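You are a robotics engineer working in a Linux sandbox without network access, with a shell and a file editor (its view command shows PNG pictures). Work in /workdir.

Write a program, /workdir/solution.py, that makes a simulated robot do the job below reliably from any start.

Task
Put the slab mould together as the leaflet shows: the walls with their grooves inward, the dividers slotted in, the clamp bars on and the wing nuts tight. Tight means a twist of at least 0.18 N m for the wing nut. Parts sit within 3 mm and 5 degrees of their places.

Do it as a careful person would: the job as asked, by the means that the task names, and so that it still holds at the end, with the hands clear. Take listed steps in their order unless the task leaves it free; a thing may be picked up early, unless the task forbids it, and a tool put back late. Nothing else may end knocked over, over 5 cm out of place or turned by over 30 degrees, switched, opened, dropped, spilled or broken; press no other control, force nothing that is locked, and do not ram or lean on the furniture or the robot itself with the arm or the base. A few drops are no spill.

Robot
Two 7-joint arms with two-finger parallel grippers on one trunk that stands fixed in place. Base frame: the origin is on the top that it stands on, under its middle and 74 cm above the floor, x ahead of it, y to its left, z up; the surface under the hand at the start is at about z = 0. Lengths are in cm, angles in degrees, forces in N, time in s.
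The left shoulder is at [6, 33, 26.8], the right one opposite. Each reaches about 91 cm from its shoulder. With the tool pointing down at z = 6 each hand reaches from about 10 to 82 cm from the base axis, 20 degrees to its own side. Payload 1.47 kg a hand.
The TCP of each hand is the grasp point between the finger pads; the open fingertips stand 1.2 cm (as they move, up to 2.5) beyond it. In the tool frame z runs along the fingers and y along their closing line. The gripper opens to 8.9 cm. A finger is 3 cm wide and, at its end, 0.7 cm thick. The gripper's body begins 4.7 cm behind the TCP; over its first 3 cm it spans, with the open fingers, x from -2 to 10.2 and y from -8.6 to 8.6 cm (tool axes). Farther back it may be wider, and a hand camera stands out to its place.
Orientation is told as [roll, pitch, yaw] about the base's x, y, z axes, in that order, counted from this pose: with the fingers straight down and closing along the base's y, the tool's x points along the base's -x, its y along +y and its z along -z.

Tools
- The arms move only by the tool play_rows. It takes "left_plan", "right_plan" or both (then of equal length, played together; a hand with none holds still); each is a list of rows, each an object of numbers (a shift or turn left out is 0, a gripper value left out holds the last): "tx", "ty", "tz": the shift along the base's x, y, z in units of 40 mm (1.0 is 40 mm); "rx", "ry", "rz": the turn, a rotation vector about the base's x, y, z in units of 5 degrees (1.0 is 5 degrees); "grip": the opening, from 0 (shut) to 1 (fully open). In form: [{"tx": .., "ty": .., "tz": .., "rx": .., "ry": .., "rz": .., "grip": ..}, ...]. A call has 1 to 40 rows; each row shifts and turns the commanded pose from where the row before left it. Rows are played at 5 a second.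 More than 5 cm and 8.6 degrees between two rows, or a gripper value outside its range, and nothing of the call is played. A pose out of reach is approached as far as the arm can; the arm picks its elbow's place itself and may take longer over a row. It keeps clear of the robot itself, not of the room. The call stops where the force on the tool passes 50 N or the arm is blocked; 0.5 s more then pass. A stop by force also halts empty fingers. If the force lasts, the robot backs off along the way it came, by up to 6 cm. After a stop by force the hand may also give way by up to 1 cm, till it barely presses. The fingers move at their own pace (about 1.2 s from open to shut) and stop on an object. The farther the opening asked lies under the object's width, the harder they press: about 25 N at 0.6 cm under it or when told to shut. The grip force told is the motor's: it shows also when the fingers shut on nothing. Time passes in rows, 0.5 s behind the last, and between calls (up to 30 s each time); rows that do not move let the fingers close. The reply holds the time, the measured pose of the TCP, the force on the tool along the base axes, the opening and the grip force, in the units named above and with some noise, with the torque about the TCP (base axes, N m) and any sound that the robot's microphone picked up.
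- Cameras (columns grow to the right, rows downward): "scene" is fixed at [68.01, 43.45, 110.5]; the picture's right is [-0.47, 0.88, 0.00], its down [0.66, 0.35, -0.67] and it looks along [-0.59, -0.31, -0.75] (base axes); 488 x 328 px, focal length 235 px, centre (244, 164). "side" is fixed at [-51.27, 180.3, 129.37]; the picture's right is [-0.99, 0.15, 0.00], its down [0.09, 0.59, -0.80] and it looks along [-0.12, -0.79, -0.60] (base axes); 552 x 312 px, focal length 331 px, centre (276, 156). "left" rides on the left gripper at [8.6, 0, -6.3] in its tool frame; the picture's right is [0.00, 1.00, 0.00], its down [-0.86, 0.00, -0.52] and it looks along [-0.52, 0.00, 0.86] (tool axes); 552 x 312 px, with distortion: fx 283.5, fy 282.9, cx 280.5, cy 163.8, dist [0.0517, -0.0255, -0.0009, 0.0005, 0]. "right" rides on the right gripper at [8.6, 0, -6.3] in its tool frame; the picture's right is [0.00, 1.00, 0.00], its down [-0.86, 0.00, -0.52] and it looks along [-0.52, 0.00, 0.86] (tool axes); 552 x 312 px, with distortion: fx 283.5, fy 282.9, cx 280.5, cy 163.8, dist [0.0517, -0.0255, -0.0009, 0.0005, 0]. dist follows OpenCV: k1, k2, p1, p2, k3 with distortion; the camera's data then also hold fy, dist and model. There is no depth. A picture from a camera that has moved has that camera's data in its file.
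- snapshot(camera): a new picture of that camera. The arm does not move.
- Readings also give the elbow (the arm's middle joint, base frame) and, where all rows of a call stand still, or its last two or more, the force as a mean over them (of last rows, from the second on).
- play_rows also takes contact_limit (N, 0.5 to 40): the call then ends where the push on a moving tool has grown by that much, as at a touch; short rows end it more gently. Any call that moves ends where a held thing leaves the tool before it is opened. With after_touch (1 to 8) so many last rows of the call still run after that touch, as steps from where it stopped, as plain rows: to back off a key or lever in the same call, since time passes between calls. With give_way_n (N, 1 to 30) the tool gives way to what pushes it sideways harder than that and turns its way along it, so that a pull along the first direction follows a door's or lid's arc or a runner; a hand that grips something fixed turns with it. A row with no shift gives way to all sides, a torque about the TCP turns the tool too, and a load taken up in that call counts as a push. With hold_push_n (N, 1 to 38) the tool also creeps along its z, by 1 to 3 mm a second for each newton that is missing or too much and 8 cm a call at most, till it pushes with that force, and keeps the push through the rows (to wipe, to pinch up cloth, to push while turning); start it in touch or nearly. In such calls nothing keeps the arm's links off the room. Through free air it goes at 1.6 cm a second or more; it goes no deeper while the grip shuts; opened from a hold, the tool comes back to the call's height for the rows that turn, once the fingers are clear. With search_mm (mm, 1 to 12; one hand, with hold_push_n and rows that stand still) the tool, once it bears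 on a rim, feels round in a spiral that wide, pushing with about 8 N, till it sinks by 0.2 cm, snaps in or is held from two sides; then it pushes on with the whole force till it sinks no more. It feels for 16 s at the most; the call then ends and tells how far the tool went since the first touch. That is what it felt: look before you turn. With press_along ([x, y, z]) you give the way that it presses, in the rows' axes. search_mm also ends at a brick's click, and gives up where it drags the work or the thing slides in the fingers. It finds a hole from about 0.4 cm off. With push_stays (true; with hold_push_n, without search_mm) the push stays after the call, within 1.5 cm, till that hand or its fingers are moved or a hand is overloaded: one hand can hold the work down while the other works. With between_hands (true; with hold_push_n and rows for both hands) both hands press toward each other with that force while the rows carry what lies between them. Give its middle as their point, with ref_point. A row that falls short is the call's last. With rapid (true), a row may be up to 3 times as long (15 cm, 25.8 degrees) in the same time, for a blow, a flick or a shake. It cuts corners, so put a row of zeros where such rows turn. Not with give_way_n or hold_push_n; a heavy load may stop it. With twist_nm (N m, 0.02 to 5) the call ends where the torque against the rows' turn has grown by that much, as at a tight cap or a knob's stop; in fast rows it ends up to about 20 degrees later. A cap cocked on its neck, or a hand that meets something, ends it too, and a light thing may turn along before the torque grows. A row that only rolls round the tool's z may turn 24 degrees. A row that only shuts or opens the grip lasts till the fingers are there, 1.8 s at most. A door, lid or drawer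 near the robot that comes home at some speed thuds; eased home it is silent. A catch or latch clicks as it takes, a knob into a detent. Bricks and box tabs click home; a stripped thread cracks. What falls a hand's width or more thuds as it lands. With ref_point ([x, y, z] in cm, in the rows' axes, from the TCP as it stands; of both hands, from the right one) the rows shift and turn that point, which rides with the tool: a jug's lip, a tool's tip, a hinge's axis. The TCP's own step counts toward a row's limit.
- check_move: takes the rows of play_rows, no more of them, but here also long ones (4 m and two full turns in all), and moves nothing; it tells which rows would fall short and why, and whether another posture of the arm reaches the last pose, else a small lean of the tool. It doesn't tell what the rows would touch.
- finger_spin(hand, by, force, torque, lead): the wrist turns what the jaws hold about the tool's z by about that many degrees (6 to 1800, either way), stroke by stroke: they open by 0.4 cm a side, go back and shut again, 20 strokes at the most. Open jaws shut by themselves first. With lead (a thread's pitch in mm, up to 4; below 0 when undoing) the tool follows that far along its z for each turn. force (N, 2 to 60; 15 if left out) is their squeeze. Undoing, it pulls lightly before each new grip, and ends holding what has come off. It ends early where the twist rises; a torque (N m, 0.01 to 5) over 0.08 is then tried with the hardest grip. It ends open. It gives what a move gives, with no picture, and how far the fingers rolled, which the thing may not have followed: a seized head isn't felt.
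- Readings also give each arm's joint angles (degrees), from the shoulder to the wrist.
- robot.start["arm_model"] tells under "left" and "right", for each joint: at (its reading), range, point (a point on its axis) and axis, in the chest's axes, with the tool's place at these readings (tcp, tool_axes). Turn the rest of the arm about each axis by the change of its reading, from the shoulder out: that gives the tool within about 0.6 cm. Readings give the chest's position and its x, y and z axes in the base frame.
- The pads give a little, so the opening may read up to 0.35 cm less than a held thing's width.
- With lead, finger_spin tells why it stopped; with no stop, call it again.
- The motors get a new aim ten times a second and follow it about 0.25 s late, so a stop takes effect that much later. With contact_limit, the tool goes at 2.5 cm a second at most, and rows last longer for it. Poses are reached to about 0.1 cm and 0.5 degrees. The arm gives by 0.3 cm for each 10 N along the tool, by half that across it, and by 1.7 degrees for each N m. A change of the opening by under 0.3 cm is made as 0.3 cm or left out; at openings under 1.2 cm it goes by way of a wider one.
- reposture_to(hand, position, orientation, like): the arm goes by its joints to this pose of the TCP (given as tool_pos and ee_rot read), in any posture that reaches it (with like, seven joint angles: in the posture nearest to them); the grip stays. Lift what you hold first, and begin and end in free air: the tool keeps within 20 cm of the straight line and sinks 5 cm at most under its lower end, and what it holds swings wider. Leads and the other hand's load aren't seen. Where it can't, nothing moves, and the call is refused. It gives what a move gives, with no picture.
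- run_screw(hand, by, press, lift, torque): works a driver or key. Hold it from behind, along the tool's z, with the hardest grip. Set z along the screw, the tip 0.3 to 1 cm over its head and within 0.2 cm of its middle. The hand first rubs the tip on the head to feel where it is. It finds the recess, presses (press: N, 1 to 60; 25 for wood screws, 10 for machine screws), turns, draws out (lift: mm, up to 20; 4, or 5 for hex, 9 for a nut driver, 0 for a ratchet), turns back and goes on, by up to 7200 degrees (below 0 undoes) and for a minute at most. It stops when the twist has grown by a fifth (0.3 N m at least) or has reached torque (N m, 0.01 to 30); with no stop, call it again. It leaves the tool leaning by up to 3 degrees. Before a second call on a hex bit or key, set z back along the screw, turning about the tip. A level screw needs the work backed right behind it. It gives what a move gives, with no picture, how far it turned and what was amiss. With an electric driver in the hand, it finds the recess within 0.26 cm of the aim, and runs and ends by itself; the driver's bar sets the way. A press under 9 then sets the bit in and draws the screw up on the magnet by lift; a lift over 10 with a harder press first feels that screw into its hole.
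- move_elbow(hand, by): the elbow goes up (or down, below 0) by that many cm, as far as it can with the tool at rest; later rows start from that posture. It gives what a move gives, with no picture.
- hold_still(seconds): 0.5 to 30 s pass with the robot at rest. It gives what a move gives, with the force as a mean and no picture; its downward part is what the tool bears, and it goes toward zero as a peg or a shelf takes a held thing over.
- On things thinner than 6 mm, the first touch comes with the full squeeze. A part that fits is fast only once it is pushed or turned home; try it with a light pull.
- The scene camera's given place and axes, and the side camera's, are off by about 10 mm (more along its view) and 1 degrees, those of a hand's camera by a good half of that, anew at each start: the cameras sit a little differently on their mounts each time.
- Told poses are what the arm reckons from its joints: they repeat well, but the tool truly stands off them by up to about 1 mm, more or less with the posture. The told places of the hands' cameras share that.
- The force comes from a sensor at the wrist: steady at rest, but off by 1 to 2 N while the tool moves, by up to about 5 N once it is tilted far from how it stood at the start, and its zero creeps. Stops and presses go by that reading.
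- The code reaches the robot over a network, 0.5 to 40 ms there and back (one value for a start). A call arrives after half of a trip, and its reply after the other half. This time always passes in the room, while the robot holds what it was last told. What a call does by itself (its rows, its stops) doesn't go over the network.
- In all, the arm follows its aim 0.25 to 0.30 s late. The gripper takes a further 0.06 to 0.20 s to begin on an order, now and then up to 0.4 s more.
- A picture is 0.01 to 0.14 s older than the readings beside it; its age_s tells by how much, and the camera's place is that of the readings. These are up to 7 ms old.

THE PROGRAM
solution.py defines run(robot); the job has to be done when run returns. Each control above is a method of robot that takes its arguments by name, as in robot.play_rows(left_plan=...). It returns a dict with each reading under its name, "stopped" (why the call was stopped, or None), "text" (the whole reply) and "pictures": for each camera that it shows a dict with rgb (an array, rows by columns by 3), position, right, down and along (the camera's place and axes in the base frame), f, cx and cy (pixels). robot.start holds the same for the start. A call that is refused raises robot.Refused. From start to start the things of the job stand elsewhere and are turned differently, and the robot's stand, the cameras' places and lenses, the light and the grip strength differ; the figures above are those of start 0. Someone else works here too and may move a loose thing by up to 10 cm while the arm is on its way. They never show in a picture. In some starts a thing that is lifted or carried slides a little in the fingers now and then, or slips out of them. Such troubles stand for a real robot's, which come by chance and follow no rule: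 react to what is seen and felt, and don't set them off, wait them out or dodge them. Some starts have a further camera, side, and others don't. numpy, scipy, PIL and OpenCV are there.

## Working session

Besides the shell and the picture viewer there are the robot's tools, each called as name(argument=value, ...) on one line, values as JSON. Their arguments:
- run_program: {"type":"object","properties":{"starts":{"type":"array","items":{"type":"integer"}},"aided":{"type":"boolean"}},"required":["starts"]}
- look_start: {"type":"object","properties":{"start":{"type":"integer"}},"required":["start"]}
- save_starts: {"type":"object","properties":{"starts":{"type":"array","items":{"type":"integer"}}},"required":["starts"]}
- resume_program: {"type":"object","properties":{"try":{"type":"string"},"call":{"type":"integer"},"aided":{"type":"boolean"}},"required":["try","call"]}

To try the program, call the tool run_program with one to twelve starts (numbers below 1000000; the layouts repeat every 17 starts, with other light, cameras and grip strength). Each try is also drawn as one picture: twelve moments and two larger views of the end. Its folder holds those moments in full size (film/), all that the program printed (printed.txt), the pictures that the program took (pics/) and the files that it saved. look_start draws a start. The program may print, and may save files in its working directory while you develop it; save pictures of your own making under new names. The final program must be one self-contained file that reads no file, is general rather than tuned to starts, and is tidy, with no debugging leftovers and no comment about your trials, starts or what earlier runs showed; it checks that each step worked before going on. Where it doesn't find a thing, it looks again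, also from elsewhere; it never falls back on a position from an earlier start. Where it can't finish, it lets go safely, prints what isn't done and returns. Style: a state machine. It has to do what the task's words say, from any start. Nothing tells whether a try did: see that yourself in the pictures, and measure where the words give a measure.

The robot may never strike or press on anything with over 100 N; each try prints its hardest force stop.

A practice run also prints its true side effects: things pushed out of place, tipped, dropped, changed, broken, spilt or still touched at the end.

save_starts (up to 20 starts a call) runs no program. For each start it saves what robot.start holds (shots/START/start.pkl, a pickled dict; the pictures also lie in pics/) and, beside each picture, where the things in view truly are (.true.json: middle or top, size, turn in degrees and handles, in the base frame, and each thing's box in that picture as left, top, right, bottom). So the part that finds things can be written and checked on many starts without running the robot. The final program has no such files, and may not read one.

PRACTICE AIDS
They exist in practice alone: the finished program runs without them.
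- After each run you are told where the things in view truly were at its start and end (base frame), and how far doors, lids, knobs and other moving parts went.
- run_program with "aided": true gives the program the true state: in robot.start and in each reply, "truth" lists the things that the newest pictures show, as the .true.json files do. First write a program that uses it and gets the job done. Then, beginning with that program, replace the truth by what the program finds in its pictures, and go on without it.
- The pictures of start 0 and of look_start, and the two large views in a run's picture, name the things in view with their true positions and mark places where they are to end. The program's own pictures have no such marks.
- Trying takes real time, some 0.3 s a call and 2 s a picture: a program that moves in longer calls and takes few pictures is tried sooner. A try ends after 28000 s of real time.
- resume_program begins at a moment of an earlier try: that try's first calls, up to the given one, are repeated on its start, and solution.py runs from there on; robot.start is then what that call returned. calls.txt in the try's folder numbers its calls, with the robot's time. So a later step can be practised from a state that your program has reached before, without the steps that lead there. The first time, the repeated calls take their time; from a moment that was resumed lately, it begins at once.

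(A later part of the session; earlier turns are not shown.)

View /workdir/tmp/m1.png

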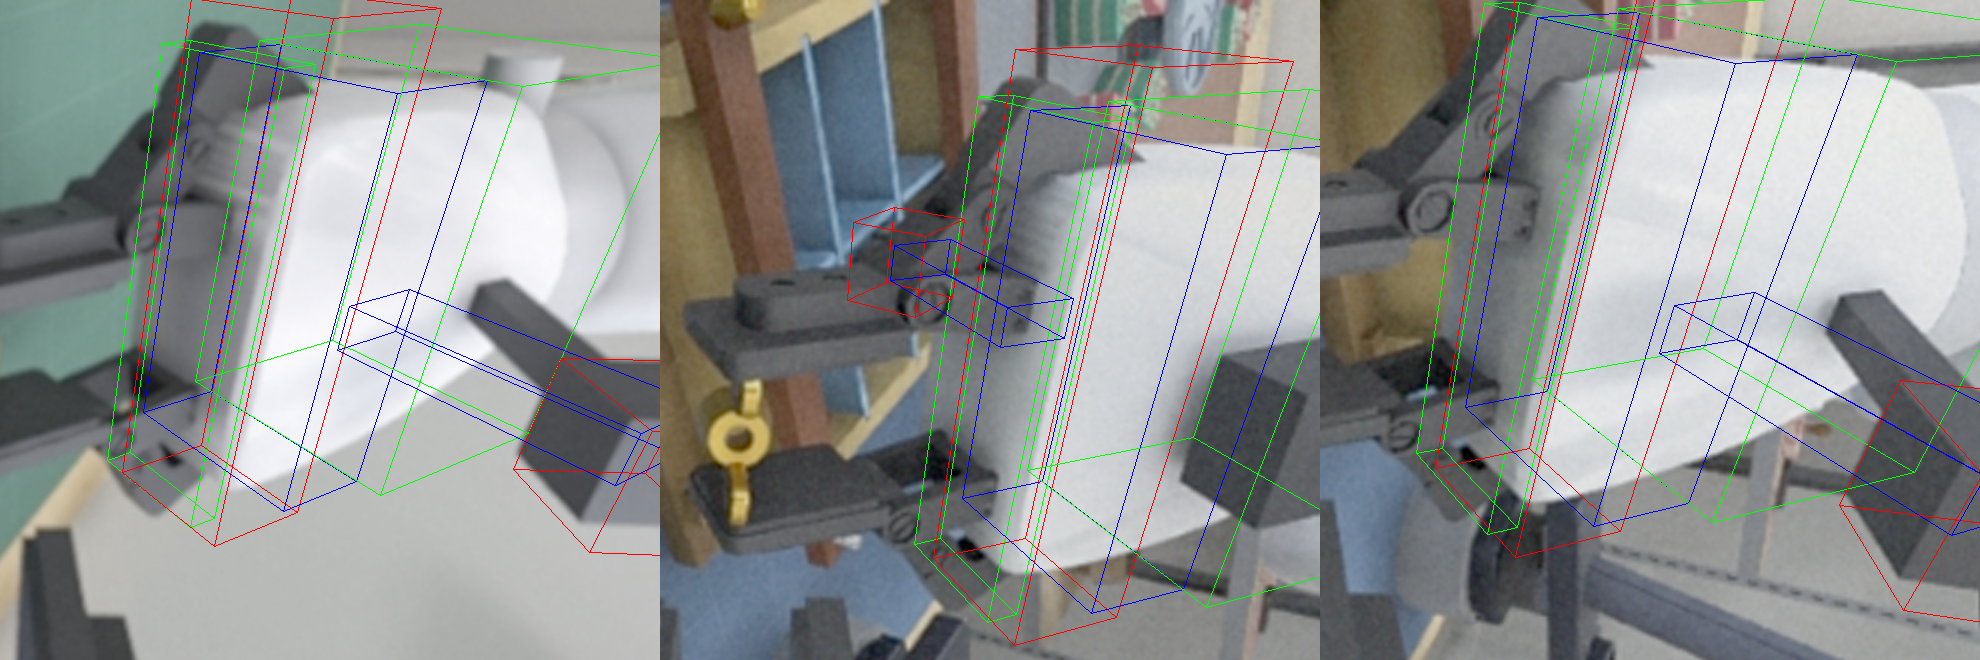

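```bash
cd /workdir && wc -l src/* && cat src/a_head.py src/b_boxes.py src/c_arm.py
```

```text
   111 src/a_head.py
    82 src/b_boxes.py
   288 src/c_arm.py
   180 src/d_parts.py
   202 src/e_camera.py
   182 src/f_find.py
   118 src/f_nuts.py
   104 src/f_strays.py
    90 src/fa_mould.py
   184 src/g_room.py
   222 src/ga_grips.py
   546 src/h_job.py
  2309 total
"""Assembles the slab mould: long walls, short walls, dividers, clamp bars and wing nuts.

Lengths are in cm and angles in degrees. The job runs as a state machine (class Job).
"""
import contextlib
import functools
import itertools
import math

import cv2
import numpy as np
from scipy.spatial.transform import Rotation

HANDS = ("left", "right")
X, Y, Z = np.eye(3)
TOOL_DOWN = np.diag([-1.0, 1.0, -1.0])


class Trouble(Exception):
    """A step did not work; the state machine decides how to go on."""


class Missing(Trouble):
    """A part is not where it was thought to be; it was last known near a point."""

    def __init__(self, text, kind, point):
        super().__init__(text)
        self.kind, self.point = kind, point


# ---------------------------------------------------------------- poses

def spin(vector):
    """Rotation matrix of a rotation vector in degrees."""
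    return cv2.Rodrigues(np.radians(np.asarray(vector, float)))[0]


def spin_of(matrix):
    """Rotation vector in degrees of a rotation matrix."""
    return Rotation.from_matrix(matrix).as_rotvec(degrees=True)


def wrap(angle, period=360.0):
    return (angle + period / 2) % period - period / 2


def heading(vector):
    return math.degrees(math.atan2(vector[1], vector[0]))


def direction(angle):
    return np.array([math.cos(math.radians(angle)), math.sin(math.radians(angle)), 0.0])


def unit(vector):
    return vector / np.linalg.norm(vector)


class Pose:
    """A rigid placement: position p and axes R (as columns)."""

    def __init__(self, p=(0, 0, 0), R=None):
        self.p = np.array(p, float)
        self.R = np.eye(3) if R is None else np.array(R, float)

    def __matmul__(self, other):
        return Pose(self.p + self.R @ other.p, self.R @ other.R)

    def __call__(self, points):
        return np.asarray(points, float) @ self.R.T + self.p

    def local(self, points):
        return (np.asarray(points, float) - self.p) @ self.R

    def inv(self):
        return Pose(-self.p @ self.R, self.R.T)

    def moved(self, shift):
        return Pose(self.p + shift, self.R)

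    def raised(self, height):
        return self.moved(height * Z)

    def backed(self, distance):
        """This pose, drawn back along its own z."""
        return self.moved(-distance * self.R[:, 2])

    def at_height(self, height):
        return self.raised(height - self.p[2])

    def turned(self, vector, about=None):
        """This pose turned by a rotation vector (outer axes) about a point."""
        about = self.p if about is None else np.asarray(about, float)
        turn = spin(vector)
        return Pose(about + turn @ (self.p - about), turn @ self.R)

    def gap(self, other):
        """Shift and turn (outer axes) that lead from this pose to the other."""
        return other.p - self.p, spin_of(other.R @ self.R.T)

    @property
    def yaw(self):
        return heading(self.R[:, 0])


def flat(x, y, z=0.0, yaw=0.0):
    return Pose((x, y, z), spin(yaw * Z))


def tool_axes(yaw, pitch=0.0, roll=0.0):
    return spin(yaw * Z) @ spin(pitch * Y) @ spin(roll * X) @ TOOL_DOWN


# ---------------------------------------------------------------- boxes

class Boxes:
    """A set of boxes in any orientation; they stand for all that can hide or hit something."""

    def __init__(self, centres=(), axes=(), halves=()):
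        self.centres = np.reshape(centres, (-1, 3)).astype(float)
        self.axes = np.reshape(axes, (-1, 3, 3)).astype(float)
        self.halves = np.reshape(halves, (-1, 3)).astype(float)

    @staticmethod
    def spanning(*spans):
        """Upright boxes, each given as (x0, x1, y0, y1, z0, z1)."""
        ends = np.reshape(spans, (-1, 3, 2))
        return Boxes(ends.mean(2), [np.eye(3)] * len(ends), np.abs(ends[..., 1] - ends[..., 0]) / 2)

    @staticmethod
    def rod(start, end, radius, overhang=0.0):
        along = unit(end - start)
        across = unit(np.cross(along, X if abs(along[2]) > 0.9 else Z))
        return Boxes((start + end) / 2, np.c_[along, across, np.cross(along, across)],
                     (np.linalg.norm(end - start) / 2 + overhang, radius, radius))

    @staticmethod
    def column(x, y, radius, low, high):
        """A round column, as three boxes that make a hexagon."""
        return Boxes([(x, y, (low + high) / 2)] * 3, [spin(60 * turn * Z) for turn in range(3)],
                     [(radius, 0.58 * radius, (high - low) / 2)] * 3)

    def __add__(self, other):
        return Boxes(np.r_[self.centres, other.centres], np.r_[self.axes, other.axes],
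                     np.r_[self.halves, other.halves])

    def placed(self, pose):
        return Boxes(pose(self.centres), pose.R @ self.axes, self.halves)

    def grown(self, margin):
        return Boxes(self.centres, self.axes, self.halves + margin)

    def above(self, height):
        """The boxes that reach over a height."""
        tall = self.corners()[..., 2].max(1) > height
        return Boxes(self.centres[tall], self.axes[tall], self.halves[tall])

    def corners(self):
        signs = np.array([(x, y, z) for x in (-1, 1) for y in (-1, 1) for z in (-1, 1)])
        return self.centres[:, None] + (signs * self.halves[:, None]) @ self.axes.transpose(0, 2, 1)

    def distance(self, other):
        """Lower bound of the gap between two sets (separating axes); below 0 they overlap."""
        if not len(self.centres) or not len(other.centres):
            return math.inf
        ours, theirs = np.broadcast_arrays(self.axes.transpose(0, 2, 1)[:, None],
                                           other.axes.transpose(0, 2, 1)[None])
        crossed = np.cross(ours[:, :, :, None], theirs[:, :, None]).reshape(*ours.shape[:2], 9, 3)
        lengths = np.linalg.norm(crossed, axis=3, keepdims=True)
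        tests = np.concatenate([ours, theirs, np.where(lengths > 1e-3, crossed / np.maximum(lengths, 1e-3), Z)], 2)
        apart = np.abs(tests @ (other.centres[None] - self.centres[:, None])[..., None])
        apart -= np.abs(tests @ self.axes[:, None]) @ self.halves[:, None, :, None]
        apart -= np.abs(tests @ other.axes[None]) @ other.halves[None, :, :, None]
        return float(apart.max(2).min())

    def hide(self, points, eye, slack=0.0):
        """Which points lie behind a box as seen from the eye, by more than the slack."""
        rays = points - eye
        last = 1 - slack / np.linalg.norm(rays, axis=1)
        hidden = np.zeros(len(points), bool)
        for centre, axes, half in zip(self.centres, self.axes, self.halves):
            start, way = (eye - centre) @ axes, rays @ axes + 1e-9
            low, high = (-half - start) / way, (half - start) / way
            enter, leave = np.minimum(low, high).max(1), np.maximum(low, high).min(1)
            hidden |= (enter < leave) & (enter > 0) & (enter < last)
        return hidden


def joined(sets):
    return sum(sets, Boxes())


BENCH = Boxes.spanning((-200, 200, -200, 200, -10, -0.25))

# ---------------------------------------------------------------- arms

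FULL_OPEN = 8.87
CAMERA_AT = np.array([8.6, 0.0, -6.3])
CAMERA_SLANT = 31.2
CAMERA_ALONG = spin(-CAMERA_SLANT * Y) @ Z
FOLDING = np.array([1, 1, 1, 3.5, 1, 1, 1])


def finger_reach(opening):
    """How far the fingertips stand beyond the TCP at this opening."""
    return float(np.interp(opening, [0, 1.3, 2.7, 4.0, 5.0, 6.2, 7.5, 8.87],
                           [2.47, 2.53, 2.52, 2.44, 2.32, 2.09, 1.73, 1.24]))


def finger_boxes(opening):
    tip, pad, spans = finger_reach(opening), opening / 2, []
    for side in (1, -1):
        spans += [(-1.55, 1.55, side * pad, side * (pad + 0.7), tip - 5.0, tip),
                  (-1.0, 1.0, side * pad, side * (pad + 1.3), tip - 5.0, tip - 1.1),
                  (-1.7, 1.7, side * max(pad - 0.3, 0), side * (pad + 3.0), -4.7, tip - 4.3)]
    return Boxes.spanning(*spans)


def gripper_boxes(opening, body_margin=0.0):
    """The fingers, the gripper's body, and the camera on its bracket, in the tool's frame."""
    knuckle = 6.0 + 0.29 * opening
    body = Boxes.spanning((-1.9, 1.9, 0.9 - knuckle, knuckle - 0.9, -5.6, -4.7), (-2.1, 2.1, -knuckle, knuckle, -9.0, -5.6),
                          (-3.0, 3.0, -5.6, 5.6, -10.0, -7.0), (-3.8, 3.8, -5.6, 5.6, -17.0, -10.0))
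    camera = Boxes(CAMERA_AT - 1.9 * CAMERA_ALONG, spin(-CAMERA_SLANT * Y), (1.35, 1.35, 1.35))
    return finger_boxes(opening) + (body + camera + Boxes.spanning((3.0, 9.5, -0.6, 0.6, -9.6, -7.4))).grown(body_margin)


class Chain:
    """Kinematics of one arm."""

    def __init__(self, model, chest):
        self.zero = np.array(model["at"], float)
        self.limits = np.array(model["range"], float)
        self.points = chest(model["point"])
        self.axes = np.array(model["axis"], float) @ chest.R.T
        self.axes /= np.linalg.norm(self.axes, axis=1)[:, None]
        axes = Rotation.from_matrix(np.array(model["tool_axes"], float).T).as_matrix()
        self.tool = chest @ Pose(model["tcp"], axes)
        self.shoulder = self.points[0]
        self.sense = np.sign(self.axes[0, 2])

    def frames(self, joints):
        """The tool's pose, and a point and the axis of every joint."""
        R, p = np.eye(3), np.zeros(3)
        points, axes = [], []
        for point, axis, angle in zip(self.points, self.axes, joints - self.zero):
            points.append(R @ point + p)
            axes.append(R @ axis)
            R = R @ spin(axis * angle)
            p = points[-1] - R @ point
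        return Pose(p, R) @ self.tool, np.array(points), np.array(axes)

    def links(self, joints):
        """Boxes around the upper arm, the forearm and the wrist."""
        tool, points, _ = self.frames(joints)
        return (Boxes.rod(points[1], points[2], 8.0, 5.0) + Boxes.rod(points[3], points[4], 7.5, 5.0)
                + Boxes.rod(points[4], points[6], 5.5, 4.5) + Boxes.rod(points[6], tool(-16 * Z), 4.2))

    def solve(self, pose, loosely=False):
        """Elbow-up joint angles for a tool pose, or None where it is out of reach."""
        azimuth = heading(pose.p - 25 * pose.R[:, 2] - self.shoulder)
        side = pose.R[:, 1]
        roll = (heading(side) - 90 - azimuth) % 360 if abs(side[2]) < 0.7 else \
            (heading(-pose.R[:, 0]) - azimuth) % 360
        joints = np.array([self.sense * azimuth, 0, 0, 115, 0, 65, self.sense * (180 - roll)])
        free = [0, 1, 3, 4, 5, 6]
        for _ in range(40):
            tool, points, axes = self.frames(joints)
            shift, turn = tool.gap(pose)
            error = np.r_[shift, 20 * np.radians(turn)]
            if np.linalg.norm(error) < 0.02:
                joints[6] = wrap(joints[6])
                return joints if loosely or self.margin(joints) > 0 else None
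            jacobian = np.c_[np.cross(axes, tool.p - points), 20 * axes].T[:, free]
            step = np.degrees(jacobian.T @ np.linalg.solve(jacobian @ jacobian.T + 0.3 * np.eye(6), error))
            joints[free] += step * min(1.0, 20 / np.abs(step).max())
        return None

    def arc(self, first, last):
        """The tool's poses on the way from one set of joint angles to another, without the ends."""
        distance = np.linalg.norm(self.frames(last)[0].p - self.frames(first)[0].p)
        count = math.ceil(max(np.abs(last - first).max() / 10, distance / 4, 1))
        return [self.frames(joints)[0] for joints in np.linspace(first, last, count + 1)[1:-1]]

    def margin(self, joints):
        """Degrees left to the nearest joint limit or to the stretched elbow; a folded elbow needs less room."""
        above = (self.limits[:, 1] - joints) * FOLDING
        return min((joints - self.limits[:, 0]).min(), above.min(), joints[3] - 27)


def row(shift=(0, 0, 0), turn=(0, 0, 0), opening=None):
    values = dict(zip(("tx", "ty", "tz", "rx", "ry", "rz"),
                      [float(v) / 4 for v in shift] + [float(v) / 5 for v in turn]))
    if opening is not None:
        values["grip"] = float(np.clip(opening / FULL_OPEN, 0, 1))
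    return values


def rows_between(start, end, step=3.0, turn_step=7.5):
    shift, turn = start.gap(end)
    count = max(1, math.ceil(max(np.linalg.norm(shift) / step, np.linalg.norm(turn) / turn_step)))
    return [row(shift / count, turn / count)] * count


def roll_rows(angle, step):
    """Rows that turn the tool about the vertical."""
    count = max(1, math.ceil(abs(angle) / step))
    return [row(turn=angle / count * Z)] * count


class Link:
    """The robot and its newest readings."""

    def __init__(self, robot):
        self.robot = robot
        self.reading = dict(robot.start)

    def call(self, name, **arguments):
        try:
            reply = getattr(self.robot, name)(**arguments)
        except self.robot.Refused as refusal:
            raise Trouble(f"{name} was refused: {refusal}") from None
        self.reading.update(reply)
        return reply


class Arm:
    """Moves of one hand."""

    def __init__(self, link, hand):
        self.link, self.hand = link, hand
        start = link.robot.start
        chest = Pose(start["chest position"], Rotation.from_matrix(np.array(start["chest axes"]).T).as_matrix())
        self.chain = Chain(start["arm_model"][hand], chest)
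        self.pedestal = Boxes.column(*self.chain.shoulder[:2], 6.4, 0, 1.5) + \
            Boxes.column(*self.chain.shoulder[:2], 5.0, 0, 15) + Boxes.column(*self.chain.shoulder[:2], 7.5, 15, 33)
        self.held, self.held_width = None, 0.0
        self.balked = False
        self.eye = Eye()

    def read(self, name):
        return np.array(self.link.reading[f"{self.hand}_{name}"], float)

    @property
    def pose(self):
        turn = Rotation.from_euler("xyz", self.read("ee_rot"), degrees=True).as_matrix()
        return Pose(self.read("tool_pos"), turn @ TOOL_DOWN)

    @property
    def opening(self):
        return float(self.read("gripper_width"))

    @property
    def hand_boxes(self):
        """The gripper and what it holds, in the tool's frame."""
        return gripper_boxes(self.opening) + (self.held.boxes if self.held else Boxes())

    def boxes(self, margin=0.0):
        """The whole arm as it stands now, with a margin round its links."""
        links = self.chain.links(self.read("joint angles")).grown(margin)
        return self.pedestal + links + self.hand_boxes.placed(self.pose)

    def check_hold(self, stopped=None):
        if self.held and (self.opening < self.held_width / 2 or "left the tool" in (stopped or "")):
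            kind, self.held = self.held.kind, None
            raise Missing(f"the {kind.name} slipped out of the {self.hand} hand", kind, self.pose.p)

    def play(self, rows, **options):
        """Plays rows; returns why they were stopped, or None."""
        for first in range(0, len(rows), 40):
            stopped = self.link.call("play_rows", **{f"{self.hand}_plan": rows[first:first + 40]}, **options)["stopped"]
            self.check_hold(stopped)
            if stopped:
                return stopped
        return None

    def arrive(self, rows, goal):
        stopped = self.play(rows + [row()])
        shift, turn = self.pose.gap(goal)
        if stopped or np.linalg.norm(shift) > 0.6 or np.linalg.norm(turn) > 2:
            raise Trouble(f"the {self.hand} hand did not arrive: {stopped or 'it fell short'}")

    def line(self, goal, step=3.0):
        """A straight move through free air."""
        self.follow([goal], step)

    def follow(self, path, step=3.0):
        """Moves through a list of poses in free air."""
        legs = zip([self.pose] + path, path)
        self.arrive([each for start, end in legs for each in rows_between(start, end, step)], path[-1])

    def straighten(self):
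        """Brings the elbow back over the arm where it has wandered off sideways."""
        plain = self.chain.solve(self.pose)
        if plain is not None:
            elbows = [self.chain.frames(joints)[1][2:4] for joints in (plain, self.read("joint angles"))]
            if np.linalg.norm(elbows[0] - elbows[1], axis=1).max() > 4:
                self.reposture(self.pose)

    def reposture(self, goal):
        """Goes to a pose by the joints, into the elbow-up posture."""
        joints = self.chain.solve(goal)
        if joints is None:
            raise Trouble(f"a pose is out of the {self.hand} hand's reach")
        angles = Rotation.from_matrix(goal.R @ TOOL_DOWN).as_euler("xyz", degrees=True)
        self.link.call("reposture_to", hand=self.hand, position=goal.p.tolist(),
                       orientation=angles.tolist(), like=joints.tolist())
        self.check_hold()

    def set_opening(self, opening):
        self.held = None
        self.play([row(opening=opening), row()])
        return self.opening

    def shut(self):
        """Shuts the fingers; returns the width of what they hold."""
        self.play([row(opening=0), row()])
        return self.opening

    def release(self, opening):
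        """Opens the fingers and draws them back."""
        self.set_opening(opening)
        self.line(self.pose.backed(7))

    def take(self, thing):
        """Notes a thing as held; the pads have centred it and turned it square to them."""
        pose = self.pose.inv() @ thing.pose
        side = max(np.r_[pose.R.T, -pose.R.T], key=lambda axis: axis[1])
        pose = pose.turned(np.degrees(np.cross(side, Y)), about=2 * Z)
        self.held = Thing(thing.kind, pose.moved(-pose(thing.kind.middle)[1] * Y))
        self.held_width = self.opening

    @property
    def load(self):
        """The held part where it is in the room."""
        return Thing(self.held.kind, self.pose @ self.held.pose)

    def wrench(self):
        """Force and torque on the tool at rest."""
        self.play([row()] * 3)
        return self.read("contact_force"), self.read("wrist_torque")

    def twist(self, count):
        """The torque about the vertical on the tool at rest, as the mean of some readings."""
        readings = []
        for _ in range(count):
            self.play([row()])
            readings.append(self.read("wrist_torque")[2])
        return np.mean(readings)

    def feel(self, shift, limit=3.0, step=0.15):
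        """Moves until the tool touches something; tells whether it did."""
        shift = np.asarray(shift, float)
        count = max(1, math.ceil(np.linalg.norm(shift) / step))
        return self.play([row(shift / count)] * count, contact_limit=limit) is not None

    def settle(self, goal, reach=0.03, turn=0.09, tilt=0.13):
        """Brings the tool very near a pose.

        The arm comes to rest up to half a control step from its aim, and differently after each
        little excursion; so it makes excursions until the reading is good.
        """
        stages = ((lambda s, t: np.linalg.norm(t[:2]) < tilt, np.zeros(3), goal.R @ [0.9, 0.9, 0]),
                  (lambda s, t: abs(t[2]) < turn, np.zeros(3), 1.3 * Z),
                  (lambda s, t: np.linalg.norm(s[:2]) < reach and abs(s[2]) < 0.08, 0.5 * Z, np.zeros(3)))
        for stage, (good, away, twist) in enumerate(stages):
            for attempt in range(14):
                shift, angles = self.pose.gap(goal)
                if good(shift, angles):
                    break
                gain = 1.0 if attempt == 0 else 0.45
                angles = angles * ([1, 1, 1], [0, 0, 1], [0, 0, 0])[stage]
                lift = away if stage else 0.3 * Z
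                self.play([row(lift + gain * shift, twist + gain * angles), row(-lift, -twist), row()])


def looking_at(point, distance, yaw, slant):
    """The tool pose from which the hand camera looks at a point, so many degrees off the vertical."""
    R = tool_axes(yaw, CAMERA_SLANT - slant)
    return Pose(np.asarray(point, float) - R @ (CAMERA_AT + distance * CAMERA_ALONG), R)
```

```bash
cd /workdir && cat src/d_parts.py src/g_room.py
```

```text
# ---------------------------------------------------------------- the parts

PLATE_TOP = 2.0
FLOOR_TOP = 2.6
RIM = 7.0
STUD_TOP = 9.4
THREAD_TOP = 8.8
THREAD_PITCH = 0.1
STUDS = [(x, y) for x in (9.0, -9.0) for y in (11.0, -11.0)]
HOLDER_TOP = 0.8
GROOVE_DEPTH = 0.4
CELL = 2.87

# Mixes of red, green and blue in which a top face is brighter than what lies beside it.
WHITE_TINT = np.array([0.0, 0.3, 1.0])
WOOD_TINT = np.array([1.0, 0.0, -0.6])
BLUE_TINT = np.array([-1.2, 1.0, 0.7])
RED_TINT = np.array([1.0, -1.0, 0.0])


def sides_of(corners):
    return zip(corners, corners[1:] + corners[:1])


def rectangle(x0, x1, y0, y1):
    return [(x0, y0), (x1, y0), (x1, y1), (x0, y1)]


class Outline:
    """Points along the edges of faces that are level in a frame.

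    Each face is (corners anticlockwise, z, depth of its flank, tint, radius of its edges).
    The gaps are points at which a groove or a slot breaks the faces.
    """

    def __init__(self, faces, frame=Pose(), gaps=()):
        samples = []
        for corners, z, *looks in faces:
            for start, end in sides_of(corners):
                start, end = frame(np.r_[start, z]), frame(np.r_[end, z])
                length, along = np.linalg.norm(end - start), unit(end - start)
                count = max(1, round(length / (0.06 if length < 1.5 else 0.15 if length < 3 else 0.25)))
                for at in (np.arange(count) + 0.5) * length / count:
                    samples.append((start + at * along, along, min(at, length - at), *looks))
        self.points, self.along, self.inset, self.depth, self.tint, self.radius = map(np.array, zip(*samples))
        self.normal = frame.R[:, 2]
        self.gaps = frame(np.reshape(gaps, (-1, 3)))
        self.outward = np.cross(self.along, self.normal)

    def seen_from(self, eye):
        """Where the rounded edges show to an eye."""
        rays = eye - self.points
        angle = np.minimum(np.arctan2(rays @ self.normal, -(rays * self.outward).sum(1)), 1.15)[:, None]
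        return self.points - self.radius[:, None] * ((1 - np.sin(angle)) * self.outward
                                                     + (1 - np.cos(angle)) * self.normal)


def prism(loops, thickness, tint, frame, gaps=(), radius=0.07):
    """Outlines of the four long sides of a flat shape, whose loops lie in a frame's middle plane."""
    half, outlines = max(y for _, y in loops[0]), []
    for _ in range(2):
        outlines.append(Outline([(loop, thickness / 2, thickness, tint, radius) for loop in loops], frame,
                                [(x, y, thickness / 2) for x, y in gaps]))
        runs = [rectangle(end[0], start[0], -thickness / 2, thickness / 2)
                for start, end in sides_of(loops[0]) if start[1] == end[1] == half]
        outlines.append(Outline([(run, half, 2 * half, tint, radius) for run in runs], frame @ Pose(R=spin(-90 * X)),
                                [(x, share * thickness, half) for x, y in gaps if y > 0 for share in (-0.2, 0.2)]))
        loops = [[(x, -y) for x, y in loop[::-1]] for loop in loops]
        gaps = [(x, -y) for x, y in gaps]
        frame = frame @ Pose(R=spin(180 * X))
    return outlines


def notched(length, width, thickness, notches, depth, tint, frame):
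    """Outlines of a block with notches, given as (place, width), in its +y side."""
    top = width / 2
    corners = [(-length / 2, top), (-length / 2, -top), (length / 2, -top), (length / 2, top)]
    for place, gap in sorted(notches, reverse=True):
        high, low = place + gap / 2, place - gap / 2
        corners += [(high, top), (high, top - depth), (low, top - depth), (low, top)]
    gaps = [(place, top - share * depth) for place, _ in notches for share in (0.4, 0.6)]
    return prism([corners], thickness, tint, frame, gaps)


class Kind:
    """The shape of a part: x along its length, z up, the origin in the middle of its foot."""

    def __init__(self, name, size, outlines, half_turns=(), boxes=None, grooves=()):
        self.name, self.outlines, self.grooves = name, outlines, grooves
        self.size = np.array(size, float)
        self.length, self.width, self.height = size
        self.middle = self.height / 2 * Z
        self.boxes = boxes or Boxes(self.middle, np.eye(3), self.size / 2)
        self.symmetries = [Pose()] + [Pose().turned(180 * axis, self.middle) for axis in half_turns]


def wall(name, length, grooves):
    """A wall whose grooves face its +y."""
    outlines = notched(length, 1.2, 5.0, grooves, GROOVE_DEPTH, WOOD_TINT, Pose(2.5 * Z))
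    return Kind(name, (length, 1.2, 5.0), outlines, [Y],
                grooves=[(place, 0.6 - GROOVE_DEPTH, 0) for place, _ in grooves])


def divider(name, length, slots, slots_face):
    frame = Pose(2.2 * Z, spin(90 * slots_face * X))
    outlines = notched(length, 4.4, 0.4, [(place, 0.52) for place in slots], 2.2, BLUE_TINT, frame)
    return Kind(name, (length, 0.4, 4.4), outlines, [Z])


def clamp_bar():
    holes = [[(x + 0.33 * math.cos(a), -0.33 * math.sin(a)) for a in np.arange(12) * math.pi / 6] for x in (-11, 11)]
    shape = rectangle(-12.2, 12.2, -1.1, 1.1)
    return Kind("clamp bar", (24.4, 2.2, 1.2), prism([shape] + holes, 1.2, RED_TINT, Pose(0.6 * Z)), [X, Y, Z])


def wing_nut():
    boxes = Boxes.spanning((-0.8, 0.8, -0.75, 0.75, 0, 1.1), (-1.77, 1.77, -0.18, 0.18, 0.5, 2.1))
    return Kind("wing nut", (3.54, 0.37, 2.1), [], [Z], boxes)


def nut_pieces():
    """Corners of a wing nut's hub and of its two wings."""
    wing = [(0.75, 0.3), (1.2, 0.3), (1.72, 0.62), (1.76, 1.85), (1.5, 2.1), (1.0, 2.1), (0.85, 1.9), (0.6, 1.1)]
    hub = [radius * direction(angle) + z * Z for radius, z in ((0.87, 0), (0.6, 1.1)) for angle in range(0, 360, 45)]
    return np.array([hub] + [[(side * x, y, z) for x, z in wing for y in (0.16, -0.16)] for side in (1, -1)])


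def mould_base():
    ledges = [(-7.475, 7.475, y - 0.38, y + 0.38) for y in (-9.845, 9.845)]
    ledges += [(x - 0.44, x + 0.44, y - 0.98, y + 0.98) for x in (-11.315, 11.315) for y in (-8.8, 8.8)]
    levels = [((-12.165, 12.165, -12.36, 12.36), 0.0, PLATE_TOP, WOOD_TINT, 0.15),
              ((-8.345, 8.345, -8.145, 8.145), PLATE_TOP, FLOOR_TOP, WHITE_TINT, 0.07)]
    levels += [(ledge, PLATE_TOP, PLATE_TOP + 0.8, WOOD_TINT, 0.07) for ledge in ledges]
    spans = [span + (low, high) for span, low, high, _, _ in levels]
    spans += [(x - 0.3, x + 0.3, y - 0.3, y + 0.3, PLATE_TOP, STUD_TOP) for x, y in STUDS]
    faces = [(rectangle(*span), high, high - low, tint, radius) for span, low, high, tint, radius in levels]
    return Kind("base", (24.4, 24.8, PLATE_TOP), [Outline(faces)], [Z], Boxes.spanning(*spans))


BASE = mould_base()
LONG_WALL = wall("long wall", 21.6, [(-9.0, 1.32), (-CELL, 0.52), (CELL, 0.52), (9.0, 1.32)])
SHORT_WALL = wall("short wall", 17.08, [(0.0, 0.52)])
TWO_SLOT = divider("two-slot divider", 17.48, [-CELL, CELL], 1)
ONE_SLOT = divider("one-slot divider", 17.08, [0.0], -1)
BAR = clamp_bar()
NUT = wing_nut()
NUT_PIECES = nut_pieces()


class Thing:
    """A part, where it is, and the views in which it was found there."""

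    def __init__(self, kind, pose):
        self.kind, self.pose = kind, pose
        self.views = []

    def relabel(self, axes=np.diag(Z)):
        """Of the poses that look the same, takes the one nearest to given axes, or else the most upright one."""
        poses = [self.pose @ symmetry for symmetry in self.kind.symmetries]
        self.pose = max(poses, key=lambda pose: round((pose.R * axes).sum(), 3))

    @property
    def stance(self):
        """The level frame in the part's middle."""
        return flat(*self.middle, self.pose.yaw)

    @property
    def boxes(self):
        return self.kind.boxes.placed(self.pose)

    @property
    def middle(self):
        return self.pose(self.kind.middle)

    @property
    def outline(self):
        """The outline of the side that faces up."""
        return max(self.kind.outlines, key=lambda outline: self.pose.R[2] @ outline.normal)


# ---------------------------------------------------------------- keeping clear

TRUNK = Boxes.column(0, 0, 5.6, 0, 5) + Boxes.column(0, 0, 5.0, 5, 16) + Boxes.column(0, 0, 2.5, 16, 100)
WRIST_MARGIN = 10.0
DETOUR = np.array([25, 20, 0, 25, 25, 25, 25])


def descent(height, end):
    """Poses straight down from a height to a pose, without that."""
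    return [end.at_height(z) for z in np.arange(height, end.p[2] + 0.1, -4.0)]


class Room:
    """What stands around the arms, and ways that keep clear of it."""

    def __init__(self, arms):
        self.arms = arms
        self.fixtures = Boxes()
        self.mould, self.loose, self.free_spots = None, [], []
        self.chance = np.random.default_rng(0)

    @property
    def things(self):
        return (self.mould.things if self.mould else []) + self.loose

    def other(self, arm):
        return self.arms[1 - self.arms.index(arm)]

    def obstacles(self, arm, without=(), other_arm=True):
        """Everything that this arm could hit; the other arm may be left out if it is to be parked."""
        other = self.other(arm)
        boxes = BENCH + TRUNK + self.fixtures + joined(t.boxes for t in self.things if t not in without)
        boxes += other.pedestal + Boxes.column(*other.chain.shoulder[:2], 12.5, 17, 36)
        return boxes + other.boxes(1.5) if other_arm else boxes

    @staticmethod
    def gap(arm, pose, hand_boxes, obstacles, wrist_margin=WRIST_MARGIN):
        """Clearance of an arm with its tool at a pose; minus infinity where it can't get there."""
        joints = arm.chain.solve(pose)
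        if joints is None or arm.chain.margin(joints) < wrist_margin:
            return -math.inf
        return min(hand_boxes.placed(pose).distance(obstacles + arm.pedestal.grown(0.7)),
                   arm.chain.links(joints).distance(obstacles) + 1.0)

    def effort(self, arm, pose, opening, thing=None):
        """How awkward it is to come down to a pose with the fingers open; infinite where it can't be done."""
        hand, obstacles = gripper_boxes(opening, 0.7), self.obstacles(arm, [thing], other_arm=False)
        if any(self.gap(arm, via, hand, obstacles) < 0.1 for via in (pose, pose.raised(2.5))):
            return math.inf
        clearance = self.gap(arm, pose.backed(7), hand, obstacles)
        if clearance < 0.5:
            return math.inf
        joints = arm.chain.solve(pose)
        return max(0, 30 - arm.chain.margin(joints)) / 6 + max(0, 3 - clearance) / 2 + abs(joints[3] - 120) / 60

    @staticmethod
    def within_reach(arm, pose):
        """The pose, drawn toward the shoulder if it would stretch the arm."""
        inward = unit((arm.chain.shoulder - pose.p) * [1, 1, 0])
        for pull in np.arange(0, 20, 1.5):
            joints = arm.chain.solve(pose.moved(pull * inward))
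            if joints is not None and joints[3] > 36:
                return pose.moved(pull * inward)
        return pose

    @staticmethod
    def plain_routes(arm, goal):
        """Straight to the goal; or up, across and down, the lowest first."""
        start, chain = arm.pose, arm.chain
        arc = chain.arc(chain.solve(start, loosely=True), chain.solve(goal))
        shares = np.linspace(0, 1, len(arc) + 2)[1:-1]
        chord = [Pose(start.p + share * (goal.p - start.p), via.R) for share, via in zip(shares, arc)]
        inward = [via.moved(12 * math.sin(math.pi * share) * unit((chain.shoulder - via.p) * [1, 1, 0]))
                  for share, via in zip(shares, arc)]
        yield [], chord, []
        for height, track in itertools.product(np.arange(max(start.p[2], goal.p[2]), 52, 4.0), (chord, arc, inward)):
            yield descent(height, start)[::-1], [via.at_height(height) for via in track], descent(height, goal)

    def detours(self, arm, goal):
        """Up, across by way of a posture chosen at random, and down."""
        start, chain = arm.pose, arm.chain
        for attempt in range(150):
            tops = [end.raised(self.chance.choice([0, 4, 8, 12, 16])) for end in (start, goal)]
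            first, last = (chain.solve(top, loosely=True) for top in tops)
            if first is not None and last is not None:
                middle = (first + last) / 2 + self.chance.normal(size=7) * DETOUR * min(1, 0.3 + attempt / 40)
                across = chain.arc(first, middle) + [chain.frames(middle)[0]] + chain.arc(middle, last)
                yield descent(tops[0].p[2], start)[::-1], across, descent(tops[1].p[2], goal)

    def way(self, arm, goal):
        """Poses that lead safely to the goal, each with its clearance."""
        obstacles, hand = self.obstacles(arm), arm.hand_boxes
        first, last = arm.chain.solve(arm.pose, loosely=True), arm.chain.solve(goal)
        if first is None or last is None:
            raise Trouble(f"a pose is out of the {arm.hand} hand's reach")
        at_start, at_goal = (hand.placed(pose).distance(obstacles) - 0.3 for pose in (arm.pose, goal))
        makers = (self.detours, self.plain_routes) if arm.balked else (self.plain_routes, self.detours)
        for need, route in ((need, route) for need in (2.0, 0.8) for make in makers for route in make(arm, goal)):
            leasts = min(need, at_start), need, min(need, at_goal)
            way, joints = [], [first]
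            for via, least in ((via, least) for stretch, least in zip(route, leasts) for via in stretch):
                via = self.within_reach(arm, via)
                gap = self.gap(arm, via, hand, obstacles, 2)
                if gap < least:
                    break
                way.append((via, gap))
                joints.append(arm.chain.solve(via))
            else:
                if np.abs(np.diff(joints + [last], axis=0)).max() < 45:
                    return way + [(goal, 0.0)]
        raise Trouble(f"no free way was found for the {arm.hand} hand")

    def go(self, arm, goal):
        """Moves along a free way, in legs between which the elbow is brought back."""
        way, leg = self.way(arm, goal), []
        arm.balked = True
        for via, gap in way:
            leg.append(via)
            if via is goal or len(leg) >= 7 and gap > 4:
                arm.follow(leg)
                if via is not goal:
                    arm.straighten()
                leg = []
        arm.balked = False

    def back_out(self, arm):
        """Feels a hand up and toward its own side of the room, after a move that went wrong."""
        if arm.pose.p[2] < 18:
            arm.feel((18 - arm.pose.p[2]) * Z, limit=10, step=0.5)
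        if arm.balked:
            home = arm.chain.shoulder + 36 * unit((arm.pose.p - arm.chain.shoulder) * [1, 1, 0])
            arm.feel(6 * unit(home - arm.pose.p), limit=10, step=0.5)
        arm.straighten()

    def park(self, arm):
        """Takes an arm out of the other's way, as far to its own side as the room allows."""
        side = np.sign(arm.chain.shoulder[1])
        hand, obstacles = arm.hand_boxes, self.obstacles(arm)
        for azimuth in side * np.array([85, 65, 45, 25, 5, -15, -30, -45]):
            for radius in (32, 26):
                goal = Pose(arm.chain.shoulder * [1, 1, 0] + radius * direction(azimuth) + 34 * Z,
                            tool_axes(azimuth + 180))
                if np.linalg.norm(goal.p - arm.pose.p) < 1:
                    return
                if self.gap(arm, goal, hand, obstacles) > 3:
                    with contextlib.suppress(Trouble):
                        return self.go(arm, goal)
        raise Trouble(f"no place was found to park the {arm.hand} arm")

    def view(self, arm):
        """A new picture of this arm's camera."""
        picture = arm.link.call("snapshot", camera=arm.hand)["pictures"][arm.hand]
        fingers = finger_boxes(arm.opening).grown(0.15).placed(arm.pose)
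        return View(picture, arm.eye, TRUNK + self.other(arm).boxes() + arm.pedestal + fingers)

    def viewpoints(self, arm, point, distance, count, slants=(CAMERA_SLANT, 15, 45, 0, 55)):
        """Up to so many safe poses from which the camera sees a point, spread round it."""
        hand = arm.hand_boxes
        obstacles = self.obstacles(arm, other_arm=False)
        screens = self.fixtures + TRUNK + arm.pedestal + self.other(arm).pedestal
        azimuth, poses = heading(point - arm.chain.shoulder), []
        for roll in range(20, 341, 20):
            for slant in slants:
                pose = looking_at(point, distance, azimuth + roll, slant)
                if (self.gap(arm, pose, hand, obstacles, 17) > 2.5
                        and not screens.hide(point[None], pose(CAMERA_AT))[0]):
                    poses.append(pose)
                    break
        picks = sorted({int((index + 0.5) * len(poses) / count) for index in range(count)})
        poses = [poses[index] for index in picks] if poses else []
        return poses if (arm.pose.yaw + 180 - azimuth) % 360 < 180 else poses[::-1]

    def views_from(self, arm, poses):
        """Pictures from those of the poses that can be reached."""
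        views = []
        if poses:
            self.park(self.other(arm))
        for pose in poses:
            with contextlib.suppress(Trouble):
                self.go(arm, pose)
                views.append(self.view(arm))
        return views
```

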